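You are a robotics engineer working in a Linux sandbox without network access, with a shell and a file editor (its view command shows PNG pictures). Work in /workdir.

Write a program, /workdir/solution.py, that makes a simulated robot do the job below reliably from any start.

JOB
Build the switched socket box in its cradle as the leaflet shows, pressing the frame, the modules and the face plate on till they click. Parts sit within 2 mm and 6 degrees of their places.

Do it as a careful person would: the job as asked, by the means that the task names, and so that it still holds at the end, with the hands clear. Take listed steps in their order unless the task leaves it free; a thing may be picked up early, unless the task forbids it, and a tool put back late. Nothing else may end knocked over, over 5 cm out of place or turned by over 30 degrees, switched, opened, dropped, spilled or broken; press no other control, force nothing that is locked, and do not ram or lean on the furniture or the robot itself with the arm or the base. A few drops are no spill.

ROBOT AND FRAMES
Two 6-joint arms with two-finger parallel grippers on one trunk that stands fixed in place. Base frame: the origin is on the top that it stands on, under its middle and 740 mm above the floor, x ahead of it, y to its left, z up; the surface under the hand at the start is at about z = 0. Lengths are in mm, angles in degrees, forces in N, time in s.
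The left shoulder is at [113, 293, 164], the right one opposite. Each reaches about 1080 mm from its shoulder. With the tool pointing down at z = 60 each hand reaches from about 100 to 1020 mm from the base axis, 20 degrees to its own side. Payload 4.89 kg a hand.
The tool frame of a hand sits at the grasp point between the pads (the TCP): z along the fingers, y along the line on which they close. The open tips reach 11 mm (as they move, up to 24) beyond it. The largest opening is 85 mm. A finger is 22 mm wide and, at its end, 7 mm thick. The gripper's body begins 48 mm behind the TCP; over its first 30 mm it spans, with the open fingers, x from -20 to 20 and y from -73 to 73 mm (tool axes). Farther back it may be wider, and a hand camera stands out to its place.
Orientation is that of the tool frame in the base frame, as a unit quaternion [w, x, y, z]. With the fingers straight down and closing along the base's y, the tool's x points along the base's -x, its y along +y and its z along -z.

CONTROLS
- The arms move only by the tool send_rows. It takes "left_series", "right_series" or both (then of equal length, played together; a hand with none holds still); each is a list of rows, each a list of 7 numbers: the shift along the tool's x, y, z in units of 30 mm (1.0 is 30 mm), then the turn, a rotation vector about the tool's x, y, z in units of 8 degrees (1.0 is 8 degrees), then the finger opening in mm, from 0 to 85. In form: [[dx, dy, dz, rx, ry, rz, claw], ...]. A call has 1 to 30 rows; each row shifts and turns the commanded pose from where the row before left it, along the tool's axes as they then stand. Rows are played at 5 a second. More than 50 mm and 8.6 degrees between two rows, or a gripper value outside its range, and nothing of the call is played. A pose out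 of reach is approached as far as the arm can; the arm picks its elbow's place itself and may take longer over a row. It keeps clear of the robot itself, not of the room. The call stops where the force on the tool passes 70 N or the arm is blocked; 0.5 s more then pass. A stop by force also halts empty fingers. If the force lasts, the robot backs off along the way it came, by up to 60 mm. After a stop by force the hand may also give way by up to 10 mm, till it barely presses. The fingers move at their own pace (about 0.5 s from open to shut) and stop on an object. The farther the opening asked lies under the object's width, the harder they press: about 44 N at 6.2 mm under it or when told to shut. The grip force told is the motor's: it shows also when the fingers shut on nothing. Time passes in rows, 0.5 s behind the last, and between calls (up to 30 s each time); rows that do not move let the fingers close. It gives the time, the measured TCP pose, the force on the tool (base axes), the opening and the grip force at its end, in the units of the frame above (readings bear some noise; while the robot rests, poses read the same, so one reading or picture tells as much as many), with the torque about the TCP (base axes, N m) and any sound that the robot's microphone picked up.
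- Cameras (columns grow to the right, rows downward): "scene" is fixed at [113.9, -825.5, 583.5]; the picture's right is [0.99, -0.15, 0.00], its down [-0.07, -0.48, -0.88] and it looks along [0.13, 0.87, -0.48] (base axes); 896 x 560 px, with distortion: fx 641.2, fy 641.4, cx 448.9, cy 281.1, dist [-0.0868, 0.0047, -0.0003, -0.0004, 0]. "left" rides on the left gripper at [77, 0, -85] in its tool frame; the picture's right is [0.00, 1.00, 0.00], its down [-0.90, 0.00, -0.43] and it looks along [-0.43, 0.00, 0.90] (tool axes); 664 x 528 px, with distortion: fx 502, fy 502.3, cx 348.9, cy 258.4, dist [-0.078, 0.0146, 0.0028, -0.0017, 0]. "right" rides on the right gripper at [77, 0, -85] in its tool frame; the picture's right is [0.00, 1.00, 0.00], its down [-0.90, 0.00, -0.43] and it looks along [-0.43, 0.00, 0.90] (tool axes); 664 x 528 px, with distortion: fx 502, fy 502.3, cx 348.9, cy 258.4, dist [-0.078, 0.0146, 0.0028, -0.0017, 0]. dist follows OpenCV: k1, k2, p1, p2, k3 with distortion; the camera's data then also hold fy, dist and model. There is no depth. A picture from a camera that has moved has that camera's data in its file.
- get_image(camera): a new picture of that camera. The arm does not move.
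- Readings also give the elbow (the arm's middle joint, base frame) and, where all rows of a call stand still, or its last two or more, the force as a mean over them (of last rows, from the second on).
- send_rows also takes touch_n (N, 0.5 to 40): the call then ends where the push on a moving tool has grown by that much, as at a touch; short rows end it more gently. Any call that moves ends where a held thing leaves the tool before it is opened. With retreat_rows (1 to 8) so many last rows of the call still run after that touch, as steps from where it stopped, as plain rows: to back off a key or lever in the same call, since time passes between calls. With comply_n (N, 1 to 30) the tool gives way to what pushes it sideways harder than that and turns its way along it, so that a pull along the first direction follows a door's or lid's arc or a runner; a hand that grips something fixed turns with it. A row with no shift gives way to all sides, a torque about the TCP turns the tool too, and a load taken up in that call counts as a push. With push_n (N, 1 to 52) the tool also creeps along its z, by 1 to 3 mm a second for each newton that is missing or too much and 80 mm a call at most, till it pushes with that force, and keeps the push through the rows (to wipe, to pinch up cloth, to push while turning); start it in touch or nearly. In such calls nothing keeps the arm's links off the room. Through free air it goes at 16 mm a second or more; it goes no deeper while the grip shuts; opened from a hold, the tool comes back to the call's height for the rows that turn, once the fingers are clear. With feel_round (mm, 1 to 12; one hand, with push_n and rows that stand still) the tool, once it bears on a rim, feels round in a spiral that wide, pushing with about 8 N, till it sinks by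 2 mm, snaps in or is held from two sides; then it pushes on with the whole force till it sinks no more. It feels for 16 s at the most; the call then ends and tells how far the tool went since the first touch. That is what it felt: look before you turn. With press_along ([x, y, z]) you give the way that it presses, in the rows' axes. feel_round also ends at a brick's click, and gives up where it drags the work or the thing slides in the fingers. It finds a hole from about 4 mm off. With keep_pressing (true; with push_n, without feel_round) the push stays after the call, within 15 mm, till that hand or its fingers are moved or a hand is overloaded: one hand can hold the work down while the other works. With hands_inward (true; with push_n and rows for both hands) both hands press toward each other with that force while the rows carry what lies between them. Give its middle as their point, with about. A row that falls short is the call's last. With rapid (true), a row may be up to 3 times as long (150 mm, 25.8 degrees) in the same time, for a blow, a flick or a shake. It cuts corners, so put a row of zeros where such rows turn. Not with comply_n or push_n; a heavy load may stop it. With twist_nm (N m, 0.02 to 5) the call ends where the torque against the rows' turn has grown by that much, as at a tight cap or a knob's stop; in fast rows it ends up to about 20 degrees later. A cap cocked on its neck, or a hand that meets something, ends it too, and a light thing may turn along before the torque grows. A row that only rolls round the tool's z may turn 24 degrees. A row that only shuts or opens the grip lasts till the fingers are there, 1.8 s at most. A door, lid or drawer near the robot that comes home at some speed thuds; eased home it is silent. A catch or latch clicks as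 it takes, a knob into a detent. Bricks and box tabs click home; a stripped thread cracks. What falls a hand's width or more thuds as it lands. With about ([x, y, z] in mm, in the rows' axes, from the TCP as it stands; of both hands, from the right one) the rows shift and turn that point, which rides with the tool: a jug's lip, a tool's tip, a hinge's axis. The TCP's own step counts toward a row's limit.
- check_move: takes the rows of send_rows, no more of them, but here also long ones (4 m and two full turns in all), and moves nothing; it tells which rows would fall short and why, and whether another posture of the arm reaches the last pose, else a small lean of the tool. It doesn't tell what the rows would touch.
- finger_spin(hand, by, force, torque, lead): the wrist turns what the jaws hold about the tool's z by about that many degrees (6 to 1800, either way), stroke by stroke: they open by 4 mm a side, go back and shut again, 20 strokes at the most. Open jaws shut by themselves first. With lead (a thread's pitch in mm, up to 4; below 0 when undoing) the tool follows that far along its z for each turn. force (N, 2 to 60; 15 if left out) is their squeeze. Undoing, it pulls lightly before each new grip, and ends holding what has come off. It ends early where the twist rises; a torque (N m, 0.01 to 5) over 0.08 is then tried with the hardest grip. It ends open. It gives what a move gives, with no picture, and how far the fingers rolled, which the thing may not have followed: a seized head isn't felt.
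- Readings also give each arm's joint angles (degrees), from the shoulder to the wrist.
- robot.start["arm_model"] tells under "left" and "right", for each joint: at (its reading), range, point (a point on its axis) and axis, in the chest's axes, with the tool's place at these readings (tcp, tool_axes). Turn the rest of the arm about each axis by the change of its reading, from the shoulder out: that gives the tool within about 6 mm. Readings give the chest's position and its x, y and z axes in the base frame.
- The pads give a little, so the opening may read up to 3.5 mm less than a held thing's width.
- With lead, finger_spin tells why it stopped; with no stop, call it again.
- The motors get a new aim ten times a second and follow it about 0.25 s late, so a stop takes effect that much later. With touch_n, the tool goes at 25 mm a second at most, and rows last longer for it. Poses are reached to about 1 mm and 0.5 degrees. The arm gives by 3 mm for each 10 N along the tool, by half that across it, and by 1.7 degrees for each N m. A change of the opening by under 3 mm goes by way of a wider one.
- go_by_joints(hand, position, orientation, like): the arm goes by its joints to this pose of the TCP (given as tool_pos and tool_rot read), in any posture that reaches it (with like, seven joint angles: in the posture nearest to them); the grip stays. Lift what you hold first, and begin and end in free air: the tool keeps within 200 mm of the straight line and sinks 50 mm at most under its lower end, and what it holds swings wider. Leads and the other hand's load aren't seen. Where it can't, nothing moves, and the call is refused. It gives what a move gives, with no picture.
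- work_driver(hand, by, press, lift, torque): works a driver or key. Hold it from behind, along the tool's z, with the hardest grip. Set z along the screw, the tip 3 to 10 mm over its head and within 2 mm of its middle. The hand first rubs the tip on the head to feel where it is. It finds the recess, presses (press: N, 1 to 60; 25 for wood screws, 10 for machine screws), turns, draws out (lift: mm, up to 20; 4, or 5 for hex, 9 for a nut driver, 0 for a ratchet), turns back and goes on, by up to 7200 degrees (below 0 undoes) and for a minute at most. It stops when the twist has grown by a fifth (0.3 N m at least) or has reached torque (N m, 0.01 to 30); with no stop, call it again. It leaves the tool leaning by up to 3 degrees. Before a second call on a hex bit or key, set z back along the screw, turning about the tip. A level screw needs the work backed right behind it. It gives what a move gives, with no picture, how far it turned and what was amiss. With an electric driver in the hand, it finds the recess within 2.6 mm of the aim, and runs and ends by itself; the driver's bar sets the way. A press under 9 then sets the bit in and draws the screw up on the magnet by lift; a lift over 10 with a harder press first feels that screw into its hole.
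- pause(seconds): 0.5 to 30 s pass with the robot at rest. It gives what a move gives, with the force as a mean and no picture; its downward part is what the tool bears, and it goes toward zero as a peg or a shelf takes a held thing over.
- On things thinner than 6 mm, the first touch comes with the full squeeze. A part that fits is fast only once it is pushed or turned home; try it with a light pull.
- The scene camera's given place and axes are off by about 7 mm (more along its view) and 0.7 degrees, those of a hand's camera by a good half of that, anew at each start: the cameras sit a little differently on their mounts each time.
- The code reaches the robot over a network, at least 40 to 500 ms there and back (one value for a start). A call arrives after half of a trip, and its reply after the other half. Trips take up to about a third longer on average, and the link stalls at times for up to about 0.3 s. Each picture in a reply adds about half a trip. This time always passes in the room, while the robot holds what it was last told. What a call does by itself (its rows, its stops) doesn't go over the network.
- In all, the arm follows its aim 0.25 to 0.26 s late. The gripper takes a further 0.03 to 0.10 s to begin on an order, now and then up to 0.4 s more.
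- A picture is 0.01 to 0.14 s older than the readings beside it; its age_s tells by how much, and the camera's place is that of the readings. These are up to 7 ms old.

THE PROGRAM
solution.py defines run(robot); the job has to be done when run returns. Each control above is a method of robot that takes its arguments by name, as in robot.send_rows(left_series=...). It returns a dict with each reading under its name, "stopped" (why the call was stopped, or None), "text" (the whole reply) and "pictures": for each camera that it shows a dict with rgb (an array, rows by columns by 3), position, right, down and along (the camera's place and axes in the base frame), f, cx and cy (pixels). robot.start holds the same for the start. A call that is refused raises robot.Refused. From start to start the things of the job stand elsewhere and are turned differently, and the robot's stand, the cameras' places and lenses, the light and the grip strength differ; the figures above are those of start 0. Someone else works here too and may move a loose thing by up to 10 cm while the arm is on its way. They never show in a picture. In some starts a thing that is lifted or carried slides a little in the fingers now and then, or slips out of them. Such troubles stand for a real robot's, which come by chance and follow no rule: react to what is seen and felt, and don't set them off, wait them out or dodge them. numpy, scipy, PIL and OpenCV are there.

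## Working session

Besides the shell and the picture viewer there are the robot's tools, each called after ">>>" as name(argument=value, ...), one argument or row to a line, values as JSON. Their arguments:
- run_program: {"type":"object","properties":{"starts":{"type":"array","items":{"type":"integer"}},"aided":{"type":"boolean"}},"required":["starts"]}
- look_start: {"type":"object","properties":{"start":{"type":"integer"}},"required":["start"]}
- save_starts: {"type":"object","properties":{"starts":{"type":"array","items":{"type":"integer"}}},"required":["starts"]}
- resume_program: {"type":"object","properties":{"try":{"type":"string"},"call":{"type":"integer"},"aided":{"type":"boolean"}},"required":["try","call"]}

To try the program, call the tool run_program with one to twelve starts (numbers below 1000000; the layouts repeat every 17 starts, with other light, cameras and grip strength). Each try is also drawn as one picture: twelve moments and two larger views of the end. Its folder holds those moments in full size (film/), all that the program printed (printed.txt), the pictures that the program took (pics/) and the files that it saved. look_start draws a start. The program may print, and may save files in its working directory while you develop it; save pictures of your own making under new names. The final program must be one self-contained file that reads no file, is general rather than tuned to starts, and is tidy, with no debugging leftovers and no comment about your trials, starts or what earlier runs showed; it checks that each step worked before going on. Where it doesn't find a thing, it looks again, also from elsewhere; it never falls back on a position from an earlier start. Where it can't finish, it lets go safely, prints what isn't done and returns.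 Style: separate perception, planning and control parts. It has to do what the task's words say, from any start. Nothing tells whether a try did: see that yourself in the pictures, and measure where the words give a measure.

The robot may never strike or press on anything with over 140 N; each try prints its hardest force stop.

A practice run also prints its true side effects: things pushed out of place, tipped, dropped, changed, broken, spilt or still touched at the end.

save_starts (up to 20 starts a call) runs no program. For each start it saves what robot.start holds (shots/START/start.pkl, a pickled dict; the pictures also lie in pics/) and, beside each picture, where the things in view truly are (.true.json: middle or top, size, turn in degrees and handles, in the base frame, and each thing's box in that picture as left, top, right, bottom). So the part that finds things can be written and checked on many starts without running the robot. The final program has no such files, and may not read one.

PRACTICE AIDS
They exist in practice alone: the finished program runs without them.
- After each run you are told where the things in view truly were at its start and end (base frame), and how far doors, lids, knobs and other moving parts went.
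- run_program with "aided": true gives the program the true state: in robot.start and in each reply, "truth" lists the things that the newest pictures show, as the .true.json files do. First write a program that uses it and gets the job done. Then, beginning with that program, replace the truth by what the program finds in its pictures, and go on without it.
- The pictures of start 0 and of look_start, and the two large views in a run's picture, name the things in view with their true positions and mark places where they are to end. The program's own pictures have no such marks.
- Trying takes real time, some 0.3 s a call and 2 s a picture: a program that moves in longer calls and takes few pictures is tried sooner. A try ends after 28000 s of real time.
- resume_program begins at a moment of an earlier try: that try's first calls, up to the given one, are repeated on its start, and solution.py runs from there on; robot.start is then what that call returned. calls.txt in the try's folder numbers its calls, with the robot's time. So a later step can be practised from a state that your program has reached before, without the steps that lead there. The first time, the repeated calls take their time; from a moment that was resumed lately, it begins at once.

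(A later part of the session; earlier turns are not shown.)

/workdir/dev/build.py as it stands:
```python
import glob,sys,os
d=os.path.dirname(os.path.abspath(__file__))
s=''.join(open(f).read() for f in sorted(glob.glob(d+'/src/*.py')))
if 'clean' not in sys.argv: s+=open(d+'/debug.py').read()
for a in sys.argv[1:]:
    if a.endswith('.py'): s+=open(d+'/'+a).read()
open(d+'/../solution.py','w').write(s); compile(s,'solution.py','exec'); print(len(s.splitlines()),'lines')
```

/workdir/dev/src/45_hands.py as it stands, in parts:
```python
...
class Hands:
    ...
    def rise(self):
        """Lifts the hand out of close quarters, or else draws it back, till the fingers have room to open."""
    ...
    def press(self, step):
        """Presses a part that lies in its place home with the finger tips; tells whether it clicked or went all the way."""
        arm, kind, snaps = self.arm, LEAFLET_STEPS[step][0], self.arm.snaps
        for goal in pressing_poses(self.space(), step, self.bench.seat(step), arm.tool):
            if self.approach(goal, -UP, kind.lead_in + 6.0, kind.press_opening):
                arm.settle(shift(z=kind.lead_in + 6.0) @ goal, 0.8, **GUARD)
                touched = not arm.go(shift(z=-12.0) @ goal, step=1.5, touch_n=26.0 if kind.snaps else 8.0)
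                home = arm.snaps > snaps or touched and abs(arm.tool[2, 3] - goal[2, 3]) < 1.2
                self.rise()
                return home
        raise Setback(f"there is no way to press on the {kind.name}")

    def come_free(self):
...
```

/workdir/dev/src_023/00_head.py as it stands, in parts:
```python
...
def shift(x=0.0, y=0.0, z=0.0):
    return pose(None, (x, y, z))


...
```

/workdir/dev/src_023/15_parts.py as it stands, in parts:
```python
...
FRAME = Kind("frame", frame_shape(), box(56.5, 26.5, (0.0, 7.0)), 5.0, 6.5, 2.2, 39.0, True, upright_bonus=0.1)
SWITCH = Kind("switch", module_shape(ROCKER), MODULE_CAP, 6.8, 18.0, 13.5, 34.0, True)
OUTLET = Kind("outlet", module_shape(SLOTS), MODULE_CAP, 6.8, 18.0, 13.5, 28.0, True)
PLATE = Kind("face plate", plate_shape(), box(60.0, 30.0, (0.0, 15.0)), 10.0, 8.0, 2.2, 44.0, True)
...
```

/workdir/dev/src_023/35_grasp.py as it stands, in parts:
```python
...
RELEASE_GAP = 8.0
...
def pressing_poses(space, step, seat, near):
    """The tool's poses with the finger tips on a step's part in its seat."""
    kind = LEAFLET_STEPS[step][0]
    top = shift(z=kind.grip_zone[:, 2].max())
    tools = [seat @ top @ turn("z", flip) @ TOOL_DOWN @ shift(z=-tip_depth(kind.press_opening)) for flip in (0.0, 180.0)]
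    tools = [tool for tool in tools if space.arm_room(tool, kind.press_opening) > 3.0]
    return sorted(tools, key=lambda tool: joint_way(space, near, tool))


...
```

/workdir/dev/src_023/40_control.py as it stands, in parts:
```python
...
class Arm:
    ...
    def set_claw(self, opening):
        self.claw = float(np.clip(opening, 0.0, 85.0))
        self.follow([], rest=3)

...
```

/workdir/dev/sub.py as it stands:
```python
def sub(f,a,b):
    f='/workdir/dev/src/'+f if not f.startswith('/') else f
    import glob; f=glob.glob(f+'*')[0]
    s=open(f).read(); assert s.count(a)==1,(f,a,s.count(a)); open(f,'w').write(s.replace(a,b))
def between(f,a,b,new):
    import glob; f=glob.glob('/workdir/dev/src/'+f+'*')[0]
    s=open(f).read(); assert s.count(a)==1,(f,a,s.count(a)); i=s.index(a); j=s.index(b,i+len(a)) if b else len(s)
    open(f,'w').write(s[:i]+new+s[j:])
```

>>> run_program(
  starts=[223,224,226,228,229,233,235,237],
  aided=true,
)

```text
start 223: the program ran to its end; ended at 1902 s after 1166 calls; force stops 0; side effects: none; picture: runs/024_start223/film.png
truly, at the start (base frame, mm): green terminal block middle [365.0, 289.0, 8.0], turned 4.0 degrees; black cord entry middle [368.0, -154.0, 18.0], turned -170.0 degrees; black cord entry middle [189.0, 169.0, 9.0], turned -126.0 degrees; grey mounting frame middle [355.0, 165.0, 23.0], turned -90.0 degrees; outlet module middle [141.0, -261.0, 14.0], turned 39.0 degrees; red switch module middle [263.0, -399.0, 15.0], turned -63.0 degrees; red switch module middle [195.0, 37.0, 15.0], turned 8.0 degrees; outlet module middle [410.0, -72.0, 23.0], turned 23.0 degrees; face plate middle [355.0, -287.0, 17.0], turned -90.0 degrees; socket leaflet middle [606.0, 36.0, 133.0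], turned -86.0 degrees; red connector middle [540.0, 430.0, 7.0], turned -179.0 degrees; blue lead plug middle [543.0, -480.0, 8.0], turned 179.0 degrees; red lead plug middle [543.0, 470.0, 8.0], turned -178.0 degrees; blue connector middle [540.0, -520.0, 7.0], turned 180.0 degrees; red lead middle [387.0, 451.0, 3.0]; yellow connector middle [520.0, 505.0, 7.0], turned 172.0 degrees
truly, at the end (base frame, mm): 
Setback: the frame has slipped out of the fingers.
Setback: the frame is not in its place.
Setback: the switch has slipped out of the fingers.
Setback: the switch is not in its place.
Setback: the switch no longer lies where it was seen.
Setback: the switch no longer lies where it was seen.
Setback: the outlet has slipped out of the fingers.
Setback: the outlet is not in its place.
Setback: the outlet has slipped out of the fingers.
Setback: the face plate has slipped out of the fingers.
Setback: the face plate is not in its place.
Setback: the face plate does not come to stand upright.
Setback: the face plate does not come to stand upright.
Setback: the face plate does not come to stand upright.
Setback: the face plate does not come to stand upright.
Not fitted: face plate.

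start 224: the program ran to its end; ended at 535 s after 347 calls; force stops 0; side effects: none; picture: runs/024_start224/film.png
truly, at the start (base frame, mm): green terminal block middle [191.0, -159.0, 8.0], turned 47.0 degrees; black cord entry middle [359.0, -37.0, 18.0], turned -82.0 degrees; black cord entry middle [191.0, 94.0, 9.0], turned -73.0 degrees; grey mounting frame middle [355.0, 115.0, 23.0], turned -90.0 degrees; outlet module middle [207.0, -320.0, 14.0], turned 5.0 degrees; red switch module middle [423.0, -50.0, 24.0], turned 121.0 degrees; red switch module middle [325.0, -169.0, 24.0], turned -163.0 degrees; outlet module middle [432.0, -161.0, 23.0], turned 48.0 degrees; face plate middle [415.0, -262.0, 17.0], turned 92.0 degrees; socket leaflet middle [595.0, -42.0, 133.0], turned -89.0 degrees; socket work board middle [330.0, -75.0, 10.0], turned -90.0 degrees; socket back shell middle [285.0, -75.0, 27.0], turned -90.0 degrees; blue lead middle [387.0, -550.0, 3.0]; blue lead plug middle [543.0, -530.0, 8.0], turned 179.0 degrees; blue connector middle [540.0, -570.0, 7.0], turned 180.0 degrees; green lead plug middle [523.0, -610.0, 8.0], turned 180.0 degrees
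truly, at the end (base frame, mm): green terminal block middle [287.0, -74.0, 25.0], turned 91.0 degrees; black cord entry middle [256.0, -46.0, 38.0], turned -89.0 degrees; black cord entry middle [257.0, -103.0, 34.0], turned -89.0 degrees; grey mounting frame middle [285.0, -75.0, 48.0], turned -89.0 degrees; outlet module middle [207.0, -320.0, 14.0], turned 5.0 degrees; red switch module middle [287.0, -64.0, 55.0], turned 91.0 degrees; red switch module middle [169.0, -121.0, 15.0], turned -140.0 degrees; outlet module middle [432.0, -161.0, 23.0], turned 48.0 degrees; face plate middle [415.0, -262.0, 17.0], turned 92.0 degrees; socket back shell middle [285.0, -74.0, 33.0], turned -89.0 degrees; socket work board middle [330.0, -75.0, 10.0], turned -90.0 degrees; socket leaflet middle [595.0, -42.0, 133.0], turned -89.0 degrees; blue lead middle [387.0, -550.0, 3.0]; blue lead plug middle [543.0, -530.0, 8.0], turned 179.0 degrees
Setback: the frame has slipped out of the fingers.
Setback: the frame is not in its place.
Setback: the switch has slipped out of the fingers.
Setback: the box no longer stands where it was.
Setback: the back shell is not to be seen.
Setback: the back shell is not to be seen.
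Setback: the back shell is not to be seen.
Setback: the back shell is not to be seen.
Not fitted: switch, switch, outlet, outlet, face plate.

start 226: the program ran to its end; ended at 620 s after 430 calls; force stops 0; side effects: none; picture: runs/024_start226/film.png
truly, at the start (base frame, mm): green terminal block middle [344.0, 123.0, 17.0], turned 76.0 degrees; black cord entry middle [393.0, 9.0, 18.0], turned -67.0 degrees; grey mounting frame middle [355.0, 265.0, 23.0], turned -90.0 degrees; outlet module middle [206.0, -114.0, 14.0], turned 45.0 degrees; red switch module middle [332.0, -110.0, 24.0], turned -19.0 degrees; red switch module middle [394.0, 149.0, 24.0], turned -173.0 degrees; face plate middle [211.0, -297.0, 8.0], turned -123.0 degrees; blue lead plug middle [543.0, -380.0, 8.0], turned 179.0 degrees; socket leaflet middle [602.0, 17.0, 133.0], turned -89.0 degrees; blue connector middle [540.0, -420.0, 7.0], turned 180.0 degrees; green lead plug middle [523.0, -460.0, 8.0], turned 180.0 degrees; red connector middle [540.0, 530.0, 7.0], turned -179.0 degrees; green connector middle [520.0, -500.0, 7.0], turned 169.0 degrees; blue lead middle [387.0, -400.0, 3.0]; red lead plug middle [543.0, 570.0, 8.0], turned -178.0 degrees; black lead plug middle [583.0, -565.0, 8.0], turned 180.0 degrees
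truly, at the end (base frame, mm): black cord entry middle [257.0, 103.0, 30.0], turned -90.0 degrees; black cord entry middle [257.0, 47.0, 30.0], turned 90.0 degrees; grey mounting frame middle [286.0, 75.0, 43.0], turned -90.0 degrees; outlet module middle [286.0, 108.0, 42.0], turned 90.0 degrees; red switch module middle [286.0, 64.0, 43.0], turned -91.0 degrees; red switch module middle [286.0, 86.0, 43.0], turned -90.0 degrees; outlet module middle [285.0, 42.0, 42.0], turned -91.0 degrees; face plate middle [286.0, 75.0, 47.0], turned -91.0 degrees; socket back shell middle [286.0, 75.0, 27.0], turned -90.0 degrees; socket work board middle [331.0, 75.0, 10.0], turned -90.0 degrees; socket leaflet middle [602.0, 17.0, 133.0], turned -89.0 degrees
Setback: the frame has slipped out of the fingers.
Setback: the frame is not in its place.
Setback: the switch has slipped out of the fingers.
Setback: the switch is not in its place.
Setback: the outlet has slipped out of the fingers.
Setback: the outlet is not in its place.
Setback: the outlet has slipped out of the fingers.
Setback: the face plate has slipped out of the fingers.
Setback: the face plate is not in its place.
The socket box is built.

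start 228: the program ran to its end; ended at 670 s after 459 calls; force stops 0; side effects: none; picture: runs/024_start228/film.png
truly, at the start (base frame, mm): green terminal block middle [207.0, 17.0, 8.0], turned -79.0 degrees; black cord entry middle [126.0, 213.0, 9.0], turned 101.0 degrees; black cord entry middle [152.0, 172.0, 9.0], turned -133.0 degrees; grey mounting frame middle [355.0, 265.0, 23.0], turned -90.0 degrees; outlet module middle [425.0, -134.0, 23.0], turned -179.0 degrees; red switch module middle [304.0, -201.0, 24.0], turned 166.0 degrees; red switch module middle [431.0, -25.0, 24.0], turned 179.0 degrees; outlet module middle [132.0, -103.0, 14.0], turned 139.0 degrees; face plate middle [410.0, 66.0, 17.0], turned -34.0 degrees; red connector middle [540.0, 530.0, 7.0], turned -179.0 degrees; red lead plug middle [543.0, 570.0, 8.0], turned -178.0 degrees; yellow connector middle [520.0, 605.0, 7.0], turned 172.0 degrees; blue lead plug middle [543.0, -380.0, 8.0], turned 179.0 degrees; socket leaflet middle [609.0, 86.0, 133.0], turned -92.0 degrees; yellow lead plug middle [523.0, 645.0, 8.0], turned 180.0 degrees; blue connector middle [540.0, -420.0, 7.0], turned 180.0 degrees
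truly, at the end (base frame, mm): black cord entry middle [256.0, 48.0, 30.0], turned -90.0 degrees; black cord entry middle [256.0, 104.0, 30.0], turned -90.0 degrees; outlet module middle [286.0, 43.0, 42.0], turned -90.0 degrees; red switch module middle [285.0, 87.0, 43.0], turned 90.0 degrees; red switch module middle [286.0, 65.0, 43.0], turned 90.0 degrees; outlet module middle [285.0, 109.0, 42.0], turned -90.0 degrees; face plate middle [285.0, 76.0, 47.0], turned -90.0 degrees; socket back shell middle [285.0, 76.0, 27.0], turned -90.0 degrees; socket work board middle [330.0, 75.0, 10.0], turned -90.0 degrees; blue lead middle [387.0, -400.0, 3.0]
Setback: the frame has slipped out of the fingers.
Setback: the frame is not in its place.
Setback: the switch has slipped out of the fingers.
Setback: the switch is not in its place.
Setback: the outlet has slipped out of the fingers.
Setback: the outlet is not in its place.
Setback: the outlet has slipped out of the fingers.
Setback: the outlet is not in its place.
Setback: the outlet no longer lies where it was seen.
Setback: the face plate has slipped out of the fingers.
Setback: the face plate is not in its place.
The socket box is built.

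start 229: the program ran to its end; ended at 841 s after 593 calls; force stops 0; side effects: none; picture: runs/024_start229/film.png
truly, at the start (base frame, mm): green terminal block middle [449.0, 60.0, 8.0], turned -92.0 degrees; black cord entry middle [196.0, 171.0, 9.0], turned 12.0 degrees; black cord entry middle [226.0, -56.0, 18.0], turned 25.0 degrees; grey mounting frame middle [355.0, 165.0, 23.0], turned -90.0 degrees; outlet module middle [465.0, -6.0, 14.0], turned -96.0 degrees; red switch module middle [393.0, 26.0, 24.0], turned 134.0 degrees; red switch module middle [348.0, -343.0, 15.0], turned -135.0 degrees; outlet module middle [422.0, -240.0, 23.0], turned -150.0 degrees; face plate middle [420.0, -139.0, 17.0], turned -16.0 degrees; socket leaflet middle [618.0, -3.0, 133.0], turned -90.0 degrees; blue lead plug middle [543.0, -480.0, 8.0], turned 179.0 degrees; blue connector middle [540.0, -520.0, 7.0], turned 180.0 degrees; green lead plug middle [523.0, -560.0, 8.0], turned 180.0 degrees; socket work board middle [330.0, -25.0, 10.0], turned -90.0 degrees; green connector middle [520.0, -600.0, 7.0], turned 169.0 degrees; socket back shell middle [285.0, -25.0, 27.0], turned -90.0 degrees
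truly, at the end (base frame, mm): green terminal block middle [287.0, -24.0, 20.0], turned -90.0 degrees; black cord entry middle [256.0, -53.0, 30.0], turned -90.0 degrees; black cord entry middle [257.0, 4.0, 30.0], turned -90.0 degrees; grey mounting frame middle [285.0, -24.0, 43.0], turned -90.0 degrees; outlet module middle [286.0, -57.0, 42.0], turned -90.0 degrees; red switch module middle [286.0, -35.0, 43.0], turned 90.0 degrees; red switch module middle [286.0, -13.0, 43.0], turned -90.0 degrees; outlet module middle [286.0, 9.0, 42.0], turned -90.0 degrees; face plate middle [235.0, -13.0, 35.0], turned -112.0 degrees; socket back shell middle [285.0, -24.0, 27.0], turned -90.0 degrees; socket work board middle [330.0, -25.0, 10.0], turned -90.0 degrees
Setback: the frame has slipped out of the fingers.
Setback: the switch has slipped out of the fingers.
Setback: the switch is not in its place.
Setback: the outlet has slipped out of the fingers.
Setback: the outlet is not in its place.
Setback: the outlet has slipped out of the fingers.
Setback: the face plate has slipped out of the fingers.
Setback: the face plate is not in its place.
Setback: there is no way to take hold of the face plate.
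Setback: there is no way to take hold of the face plate.
Setback: there is no way to take hold of the face plate.
Setback: there is no way to take hold of the face plate.
Not fitted: face plate.

start 233: the program ran to its end; ended at 1027 s after 514 calls; force stops 0; side effects: none; picture: runs/024_start233/film.png
truly, at the start (base frame, mm): green terminal block middle [136.0, -18.0, 8.0], turned 122.0 degrees; black cord entry middle [363.0, 46.0, 18.0], turned 94.0 degrees; black cord entry middle [292.0, 193.0, 18.0], turned -11.0 degrees; grey mounting frame middle [305.0, 115.0, 23.0], turned -90.0 degrees; outlet module middle [225.0, 19.0, 23.0], turned -142.0 degrees; red switch module middle [142.0, -241.0, 10.0], turned 179.0 degrees; red switch module middle [312.0, -97.0, 24.0], turned 119.0 degrees; outlet module middle [419.0, -65.0, 10.0], turned 25.0 degrees; face plate middle [290.0, -322.0, 17.0], turned 93.0 degrees; socket leaflet middle [555.0, -83.0, 133.0], turned -94.0 degrees; blue lead plug middle [493.0, -530.0, 8.0], turned 179.0 degrees; blue connector middle [490.0, -570.0, 7.0], turned 180.0 degrees; socket work board middle [280.0, -75.0, 10.0], turned -90.0 degrees; green lead plug middle [473.0, -610.0, 8.0], turned 180.0 degrees; red connector middle [490.0, 380.0, 7.0], turned -179.0 degrees; socket back shell middle [235.0, -75.0, 27.0], turned -90.0 degrees
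truly, at the end (base frame, mm): green terminal block middle [238.0, -74.0, 20.0], turned 90.0 degrees; black cord entry middle [207.0, -102.0, 30.0], turned -90.0 degrees; black cord entry middle [207.0, -46.0, 30.0], turned 90.0 degrees; grey mounting frame middle [236.0, -74.0, 43.0], turned -90.0 degrees; outlet module middle [236.0, -41.0, 42.0], turned -90.0 degrees; red switch module middle [236.0, -85.0, 43.0], turned -90.0 degrees; red switch module middle [236.0, -63.0, 43.0], turned -90.0 degrees; outlet module middle [236.0, -107.0, 42.0], turned -90.0 degrees; face plate middle [195.0, -66.0, 37.0], turned 88.0 degrees; socket back shell middle [236.0, -74.0, 27.0], turned -90.0 degrees; folded blue t-shirt middle [57.0, -820.0, 31.0], turned -89.0 degrees; socket work board middle [280.0, -75.0, 10.0], turned -90.0 degrees; folded blue t-shirt middle [60.0, -816.0, 10.0], turned -91.0 degrees
Setback: the frame has slipped out of the fingers.
Setback: the frame is not in its place.
Setback: the switch has slipped out of the fingers.
Setback: the switch is not in its place.
Setback: the outlet has slipped out of the fingers.
Setback: the outlet has slipped out of the fingers.
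Setback: the face plate has slipped out of the fingers.
Setback: the face plate is not in its place.
Setback: there is no way to take hold of the face plate.
Setback: there is no way to take hold of the face plate.
Setback: there is no way to take hold of the face plate.
Setback: there is no way to take hold of the face plate.
Not fitted: face plate.

start 235: the program ran to its end; ended at 727 s after 463 calls; force stops 0; side effects: none; picture: runs/024_start235/film.png
truly, at the start (base frame, mm): green terminal block middle [324.0, -218.0, 17.0], turned -11.0 degrees; black cord entry middle [193.0, 250.0, 9.0], turned -139.0 degrees; black cord entry middle [205.0, 336.0, 9.0], turned -7.0 degrees; grey mounting frame middle [355.0, 165.0, 23.0], turned -90.0 degrees; outlet module middle [206.0, -320.0, 14.0], turned 138.0 degrees; red switch module middle [197.0, -190.0, 15.0], turned -134.0 degrees; red switch module middle [374.0, -153.0, 24.0], turned -88.0 degrees; outlet module middle [313.0, -293.0, 23.0], turned 132.0 degrees; face plate middle [386.0, -298.0, 17.0], turned 90.0 degrees; socket leaflet middle [607.0, -66.0, 133.0], turned -94.0 degrees; green lead plug middle [523.0, -560.0, 8.0], turned 180.0 degrees; blue connector middle [540.0, -520.0, 7.0], turned 180.0 degrees; green connector middle [520.0, -600.0, 7.0], turned 169.0 degrees; blue lead plug middle [543.0, -480.0, 8.0], turned 179.0 degrees; black lead plug middle [583.0, -665.0, 8.0], turned 180.0 degrees; black connector middle [580.0, -705.0, 7.0], turned 169.0 degrees
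truly, at the end (base frame, mm): black cord entry middle [258.0, -53.0, 30.0], turned 90.0 degrees; black cord entry middle [258.0, 3.0, 30.0], turned -90.0 degrees; outlet module middle [287.0, -58.0, 42.0], turned 91.0 degrees; red switch module middle [287.0, -36.0, 43.0], turned 91.0 degrees; red switch module middle [287.0, -14.0, 44.0], turned -89.0 degrees; outlet module middle [287.0, 9.0, 42.0], turned -90.0 degrees; face plate middle [287.0, -25.0, 47.0], turned 91.0 degrees; socket back shell middle [287.0, -25.0, 27.0], turned -90.0 degrees; socket work board middle [332.0, -25.0, 10.0], turned -90.0 degrees; socket leaflet middle [607.0, -66.0, 133.0], turned -94.0 degrees
Setback: the frame has slipped out of the fingers.
Setback: the frame is not in its place.
Setback: the switch has slipped out of the fingers.
Setback: the switch is not in its place.
Setback: the fingers did not close on the switch.
Setback: the fingers did not close on the switch.
Setback: the outlet has slipped out of the fingers.
Setback: the outlet is not in its place.
Setback: the fingers met something at the outlet.
Setback: the outlet has slipped out of the fingers.
Setback: the face plate has slipped out of the fingers.
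The socket box is built.

start 237: the program ran to its end; ended at 790 s after 508 calls; force stops 0; side effects: none; picture: runs/024_start237/film.png
truly, at the start (base frame, mm): green terminal block middle [137.0, -214.0, 8.0], turned -160.0 degrees; black cord entry middle [282.0, 154.0, 18.0], turned 158.0 degrees; black cord entry middle [139.0, -130.0, 9.0], turned -4.0 degrees; grey mounting frame middle [305.0, 65.0, 23.0], turned -90.0 degrees; outlet module middle [372.0, -220.0, 23.0], turned -65.0 degrees; red switch module middle [329.0, -46.0, 24.0], turned -26.0 degrees; red switch module middle [339.0, -141.0, 24.0], turned -112.0 degrees; outlet module middle [404.0, -142.0, 14.0], turned -151.0 degrees; face plate middle [346.0, -408.0, 16.0], turned -59.0 degrees; socket leaflet middle [564.0, -126.0, 133.0], turned -91.0 degrees; blue connector middle [490.0, -620.0, 7.0], turned 180.0 degrees; blue lead plug middle [493.0, -580.0, 8.0], turned 179.0 degrees; green lead plug middle [473.0, -660.0, 8.0], turned 180.0 degrees; green connector middle [470.0, -700.0, 7.0], turned 169.0 degrees; black lead plug middle [534.0, -765.0, 8.0], turned 180.0 degrees; black connector middle [530.0, -805.0, 7.0], turned 169.0 degrees
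truly, at the end (base frame, mm): black cord entry middle [207.0, -153.0, 30.0], turned 90.0 degrees; black cord entry middle [208.0, -97.0, 30.0], turned 90.0 degrees; grey mounting frame middle [236.0, -125.0, 43.0], turned -90.0 degrees; outlet module middle [237.0, -92.0, 42.0], turned -90.0 degrees; red switch module middle [237.0, -114.0, 43.0], turned 90.0 degrees; red switch module middle [237.0, -136.0, 43.0], turned 90.0 degrees; outlet module middle [237.0, -158.0, 42.0], turned 89.0 degrees; face plate middle [236.0, -125.0, 47.0], turned 90.0 degrees; folded blue t-shirt middle [57.0, -870.0, 31.0], turned -89.0 degrees; socket back shell middle [236.0, -125.0, 27.0], turned -90.0 degrees; folded blue t-shirt middle [60.0, -866.0, 10.0], turned -91.0 degrees; socket work board middle [281.0, -125.0, 10.0], turned -90.0 degrees; red lead middle [337.0, 351.0, 3.0]
Setback: the frame has slipped out of the fingers.
Setback: the frame is not in its place.
Setback: the switch has slipped out of the fingers.
Setback: the switch is not in its place.
Setback: the outlet has slipped out of the fingers.
Setback: the outlet has slipped out of the fingers.
Setback: the outlet is not in its place.
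Setback: the face plate has slipped out of the fingers.
The socket box is built.
```

```bash
cd /workdir/dev; ./L 024_start224 225 330 | grep -v "no way" | head -50; for s in 223 229 233; do echo == $s; n=$(grep "DROP 8" ../runs/024_start$s/log.txt | awk '{print $1}'); ./L 024_start$s $n 99999 | grep -v "no way" | head -22; done
```

```text
 225 368 inspect <switch [423. -50. 24.] t0 c0.86 e0.83 s1.0>
 231 376 examined [V228 V231] <switch [423. -50. 25.] t0 c0.81 e0.83 s1.0 I>h121.1 T[0.2 0.1 0.8] yaw121 tilt0
 231 376 pick <switch [423. -50. 25.] t0 c0.81 e0.83 s1.0 I> G(w40 g54 a0 [ 2. -0. 43.])
 234 381 part V234 True [<switch [423. -50. 24.] t0 c0.89 e0.81 s1.0>] h121.1 T[0.2 0.4 0.5] yaw121 tilt0
 239 389 hold V239 q0.63/0.76 in tool [ 1. -0.1 28.9] pitch1.1 h-59.0 T[-0.4 1. -0.4] yaw121 tilt0
 239 389 picked True right 39.9
 241 392 DROP 4 [ 0.7 0.6 41.6]
 243 396 SETBACK Setback('the switch has slipped out of the fingers')
 243 396 secure 4
 249 402 shell V249 q0.60 P[284.4 -74.3 9.1] z[ 0. -0. 1.] h-90.0
 249 402 state 4 [V246 V249] ENTERED <switch [286. -63. 55.] t3 c0.67 e0.62 s1.0> <switch [286. -63. 56.] t4 c0.71 e0.83 s1.0> [ 0.1 0.7 13. -3.2 -1.3 -0.1] T[ 0. -0.1 1.1] ya
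 249 402 press 4
 254 416 ! row 25 (right) [] [286.1, -62.9, 77.4] [1.1, -1.3, 4.5] 37.2
 255 418 pressed True
 261 424 shell V261 q0.22/0.25 P[284.4 -74.3 9.1] z[ 0. -0. 1.] h-90.0
 261 424 shell V258 q0.23/0.25 P[284.4 -74.3 9.1] z[ 0. -0. 1.] h-90.0
 261 424 SETBACK Setback('the box no longer stands where it was')
 261 424 get_bearings
 282 454 sought None
 282 454 SETBACK Setback('the back shell is not to be seen')
 282 454 get_bearings
 303 479 sought None
 303 479 SETBACK Setback('the back shell is not to be seen')
 303 479 get_bearings
 324 506 sought None
 324 506 SETBACK Setback('the back shell is not to be seen')
 324 506 get_bearings
== 223
 506 819 DROP 8 [16.4 -0. 28.9]
 508 822 SETBACK Setback('the face plate has slipped out of the fingers')
 511 824 sought None
 511 824 secure 8
 517 832 shell V517 q0.62 P[284.7 -25. 9. ] h-90.2
 517 832 state 8 [V514 V517] ASTRAY <face plate [289. -23. 43.] t8 c-0.44 e0.34 s0.8> <face plate [287. -27. 44.] t31 c-0.39 e0.33 s0.8> [-2.5 4.7 -3.5 6.4 5. -1.3] TRUE grey 
 517 832 SETBACK Setback('the face plate is not in its place')
 517 832 fetch 8
 517 832 inspect <face plate [370. -38. 16.] t180 c0.80 e0.69 s1.0>
 523 841 examined [V520 V523] <face plate [370. -38. 17.] t180 c0.74 e0.71 s1.0 I>h84.1 T[ 0.2 0.3 -0.4] yaw-96 tilt180
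 523 841 pick <face plate [370. -38. 17.] t180 c0.74 e0.71 s1.0 I> G(w60 g74 a0 [-0. 0. -6.] rest[ 0. 0. -1.])
 526 849 part V526 True [<face plate [370. -38. 16.] t180 c0.80 e0.65 s1.0>] h84.1 T[ 0. 0.3 -1.2] yaw-96 tilt180
 532 858 hold V532 q0.52/0.52 in tool [ 0.1 -0.1 12.7] pitch-0.5 h84.3 T[ 0.5 -0.3 -1.1] yaw-95 tilt180
 532 858 picked True left 59.9
 532 858 lay_down P[ 0. 0. 15.] z[ 0. -0. -1.] h0.0
 535 864 hold V535 q0.54/0.60 in tool [ 0.1 -0.1 12.7] pitch-0.5 h60.3 T[-0.3 0.2 -0.4] yaw-119 tilt180
 536 868 ! row 9 (left) [] [110.6, -120.7, 19.6] [0.3, 0.3, 0.4] 59.9
 536 868 let_go 16.0
 538 871 inspect <face plate [ 110. -120. 8.] t180 c0.50 e0.50 s1.0>
 544 876 examined [V541 V544] <face plate [ 111. -120. 8.] t180 c0.65 e0.77 s1.0 I>h60.4 T[-0.3 0.6 -0.3] yaw-119 tilt180
 544 876 pick <face plate [ 111. -120. 8.] t180 c0.65 e0.77 s1.0 I> G(w60 g74 a0 [-0. 0. -6.] rest[ 0. 0. -1.])
 547 885 part V547 True [<face plate [ 111. -121. 7.] t180 c0.82 e0.66 s1.0>] h60.4 T[-0.3 0.4 -1.1] yaw-119 tilt180
== 229
 456 660 DROP 8 [-18.3 15.2 28.4]
 458 663 SETBACK Setback('the face plate has slipped out of the fingers')
 462 667 sought None
 462 667 secure 8
 468 674 shell V468 q0.53 P[285.7 -24.4 9.2] h-90.3
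 468 674 state 8 [V465 V468] ASTRAY <face plate [283. -23. 43.] t4 c-0.38 e0.14 s0.9> <face plate [283. -20. 41.] t13 c-0.22 e0.21 s0.8> [ -5.4 -3.9 -5.6 -10.8 6.6 4.8] TRUE g
 468 674 SETBACK Setback('the face plate is not in its place')
 468 674 fetch 8
 468 674 inspect <face plate [239. -15. 20.] t0 c0.59 e0.38 s0.7>
 474 682 examined [V471 V474]
 489 702 sought <face plate [231. -11. 45.] t151 c0.12 e0.49 s1.0>
 489 702 inspect <face plate [231. -11. 45.] t151 c0.12 e0.49 s1.0>
 495 709 examined [V492 V495] <face plate [241. -14. 20.] t180 c0.71 e0.49 s0.6>h65.2 T[ 6.1 -0.6 -15.1] yaw-112 tilt48
 495 709 inspect <face plate [241. -14. 20.] t180 c0.71 e0.49 s0.6>
 501 716 examined [V498 V501] <face plate [235. -13. 36.] t49 c0.58 e0.84 s1.0 I>h67.5 T[-0.2 0. 0.7] yaw-112 tilt48
 501 716 fetch 8
 501 716 inspect <face plate [235. -13. 36.] t49 c0.58 e0.84 s1.0>
 507 729 examined [V504 V507] <face plate [241. -15. 20.] t180 c0.63 e0.46 s0.6>h64.5 T[ 5.8 -2.3 -15.2] yaw-112 tilt48
 507 729 inspect <face plate [241. -15. 20.] t180 c0.63 e0.46 s0.6>
 513 735 examined [V510 V513]
 528 751 sought <face plate [231. -11. 45.] t151 c0.14 e0.52 s1.0>
 528 751 inspect <face plate [231. -11. 45.] t151 c0.14 e0.52 s1.0>
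== 233
 464 855 DROP 8 [-10.3 19.9 26.6]
 466 858 SETBACK Setback('the face plate has slipped out of the fingers')
 470 863 sought None
 470 863 secure 8
 476 871 shell V476 q0.56 P[235.8 -74.4 8.9] z[ 0. -0. 1.] h-89.7
 476 871 state 8 [V473 V476] ASTRAY <face plate [232. -73. 50.] t1 c-0.28 e0.21 s1.0> <face plate [233. -67. 47.] t27 c0.01 e0.32 s0.8> [ -3.9 -6.4 0.4 -26.5 -12.3 -6.3] TRUE 
 476 871 SETBACK Setback('the face plate is not in its place')
 476 871 fetch 8
 476 871 inspect <face plate [200. -66. 20.] t0 c0.52 e0.41 s0.7>
 482 881 examined [V479 V482] <face plate [204. -66. 20.] t180 c0.56 e0.44 s0.5 I>h88.4 T[ 9.4 0.2 -17.1] yaw88 tilt53
 482 881 fetch 8
 482 881 inspect <face plate [204. -66. 20.] t180 c0.56 e0.44 s0.5>
 488 918 examined [V485 V488] <face plate [203. -60. 20.] t0 c0.60 e0.43 s0.5 I>h88.4 TRUE black entry!! err[ -3.9 -14.4 -10.4] yaw90 tilt0
 488 918 fetch 8
 488 918 inspect <face plate [203. -60. 20.] t0 c0.60 e0.43 s0.5>
 494 955 examined [V491 V494] <face plate [195. -66. 37.] t52 c0.58 e0.79 s1.0 I>h88.4 T[-0.2 0.2 -0.1] yaw88 tilt53
 494 955 inspect <face plate [ 48. 189. 8.] t180 c0.65 e0.19 s0.5>
 500 971 examined [V497 V500]
 500 971 inspect <face plate [-44. 288. 8.] t0 c0.53 e0.09 s0.8>
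 506 980 examined [V503 V506]
 506 980 fetch 8
 506 980 inspect <face plate [195. -66. 37.] t52 c0.58 e0.79 s1.0>
```

```bash
cd /workdir/dev; grep -h -B1 -A2 " press [0-9]" ../runs/02[234]*/log.txt | grep -E "press|row" | sed 's/the force on the tool changed by as much as was asked; the *c*//' | cut -c1-150 | paste - - - | awk '{$1=$1};1' | cut -c1-200 | head -50
```

```text
167 250 press 3 171 260 ! stopped in row 14 (right hand): [] [284.1, -24.8, 72.5] [-0.1, 0.5, 4.9] 38.9 172 262 pressed False
168 237 press 3 172 249 ! stopped in row 18 (right hand): ['heard: snap'] [285.5, 75.6, 68.9] [-0.7, 1.6, 2.7] 37.9 173 250 pressed True
198 276 press 3 203 288 ! stopped in row 17 (right hand): ['heard: snap'] [285.1, -74.1, 68.6] [-0.4, 1.2, 3.7] 39.0 204 289 pressed True
414 601 press 6 420 615 ! stopped in row 25 (left hand): ['heard: snap'] [286.0, -41.4, 78.9] [-0.4, 0.6, 2.4] 28.0 421 617 pressed True
581 876 press 6 586 889 ! stopped in row 24 (left hand): ['heard: snap'] [285.9, 6.3, 78.8] [-0.4, -0.6, 2.6] 27.5 587 891 pressed True
617 926 press 7 621 939 ! stopped in row 25 (left hand): ['heard: snap'] [286.8, -57.7, 78.6] [-0.5, -0.5, 4.7] 28.3 622 941 pressed True
477 771 press 7 483 786 ! stopped in row 26 (left hand): ['heard: snap'] [286.3, -57.4, 78.5] [0.2, -0.8, 3.0] 28.0 484 788 pressed True
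177 280 press 3 181 292 ! stopped in row 15 (right hand): [] [286.0, -74.6, 72.5] [1.1, 1.6, 4.7] 38.5 182 294 pressed False
249 402 press 4 254 416 ! stopped in row 25 (right hand): [] [286.1, -62.9, 77.4] [1.1, -1.3, 4.5] 37.2 255 418 pressed True
287 397 press 6 291 408 ! stopped in row 26 (right hand): [] [286.4, 108.8, 81.8] [-3.6, -0.6, 6.2] 28.0 292 410 pressed False
344 483 press 7 348 493 ! stopped in row 24 (right hand): ['heard: snap'] [287.7, 40.8, 78.8] [0.4, 0.1, 4.8] 28.2 349 495 pressed True
169 233 press 3 173 244 ! stopped in row 17 (right hand): ['heard: snap'] [286.2, -25.0, 68.8] [0.8, 0.6, 3.7] 38.8 174 245 pressed True
428 616 press 7 434 628 ! stopped in row 25 (right hand): ['heard: snap'] [285.0, -57.9, 78.7] [-0.8, -0.2, 4.5] 27.8 435 630 pressed True
163 282 press 3 167 293 ! stopped in row 14 (right hand): [] [235.5, -73.4, 72.5] [1.1, -0.4, 4.9] 38.8 168 295 pressed False
220 380 press 4 224 392 ! stopped in row 21 (right hand): [] [234.6, -62.9, 82.1] [-0.6, -1.6, 6.4] 34.7 225 394 pressed False
342 611 press 6 346 626 ! stopped in row 24 (right hand): ['heard: snap'] [236.1, -41.1, 78.7] [-0.1, -0.5, 3.6] 28.0 347 628 pressed True
415 745 press 7 419 759 ! stopped in row 24 (right hand): ['heard: snap'] [236.4, -106.7, 78.7] [-0.7, -0.7, 4.2] 27.2 420 760 pressed True
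222 327 press 4 226 339 ! stopped in row 22 (right hand): [] [283.9, -13.9, 79.7] [-0.2, 0.4, -0.8] 49.5 227 340 pressed False
415 649 press 7 419 661 ! stopped in row 24 (right hand): ['heard: snap'] [286.9, -58.5, 78.8] [-0.1, -0.4, 3.6] 27.1 420 663 pressed True
450 702 press 8 454 715 ! stopped in row 19 (right hand): ['heard: snap'] [287.8, -24.2, 75.5] [-1.6, -2.1, 9.5] 44.5 455 717 pressed True
360 554 press 6 364 565 ! stopped in row 24 (left hand): ['heard: snap'] [235.6, -92.1, 78.4] [-1.1, 1.0, 2.1] 32.7 365 566 pressed True
495 768 press 8 499 780 ! stopped in row 17 (left hand): ['heard: snap'] [238.1, -125.6, 76.3] [1.7, 1.8, 9.5] 40.8 500 782 pressed True
```

```bash
cd /workdir/dev; python3 - <<'E'
from sub import *
sub('15','6.8, 18.0, 13.5, 34.0, True)','6.8, 18.0, 13.5, 14.0, True)')
sub('15','6.8, 18.0, 13.5, 28.0, True)','6.8, 18.0, 13.5, 22.0, True)')
sub('35','''    top = shift(z=kind.grip_zone[:, 2].max())
''','''    top = shift(z=kind.shape.high[2])
''')
sub('45','''                home = arm.snaps > snaps or touched and abs(arm.tool[2, 3] - goal[2, 3]) < 1.2
                self.rise()
''','''                home = arm.snaps > snaps or touched and abs(arm.tool[2, 3] - goal[2, 3]) < 1.2
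                if arm.opening > kind.press_opening + 2.5:
                    arm.set_claw(arm.opening + RELEASE_GAP)
                self.rise()
''')
E
python3 build.py clean
```

```text
2222 lines
```

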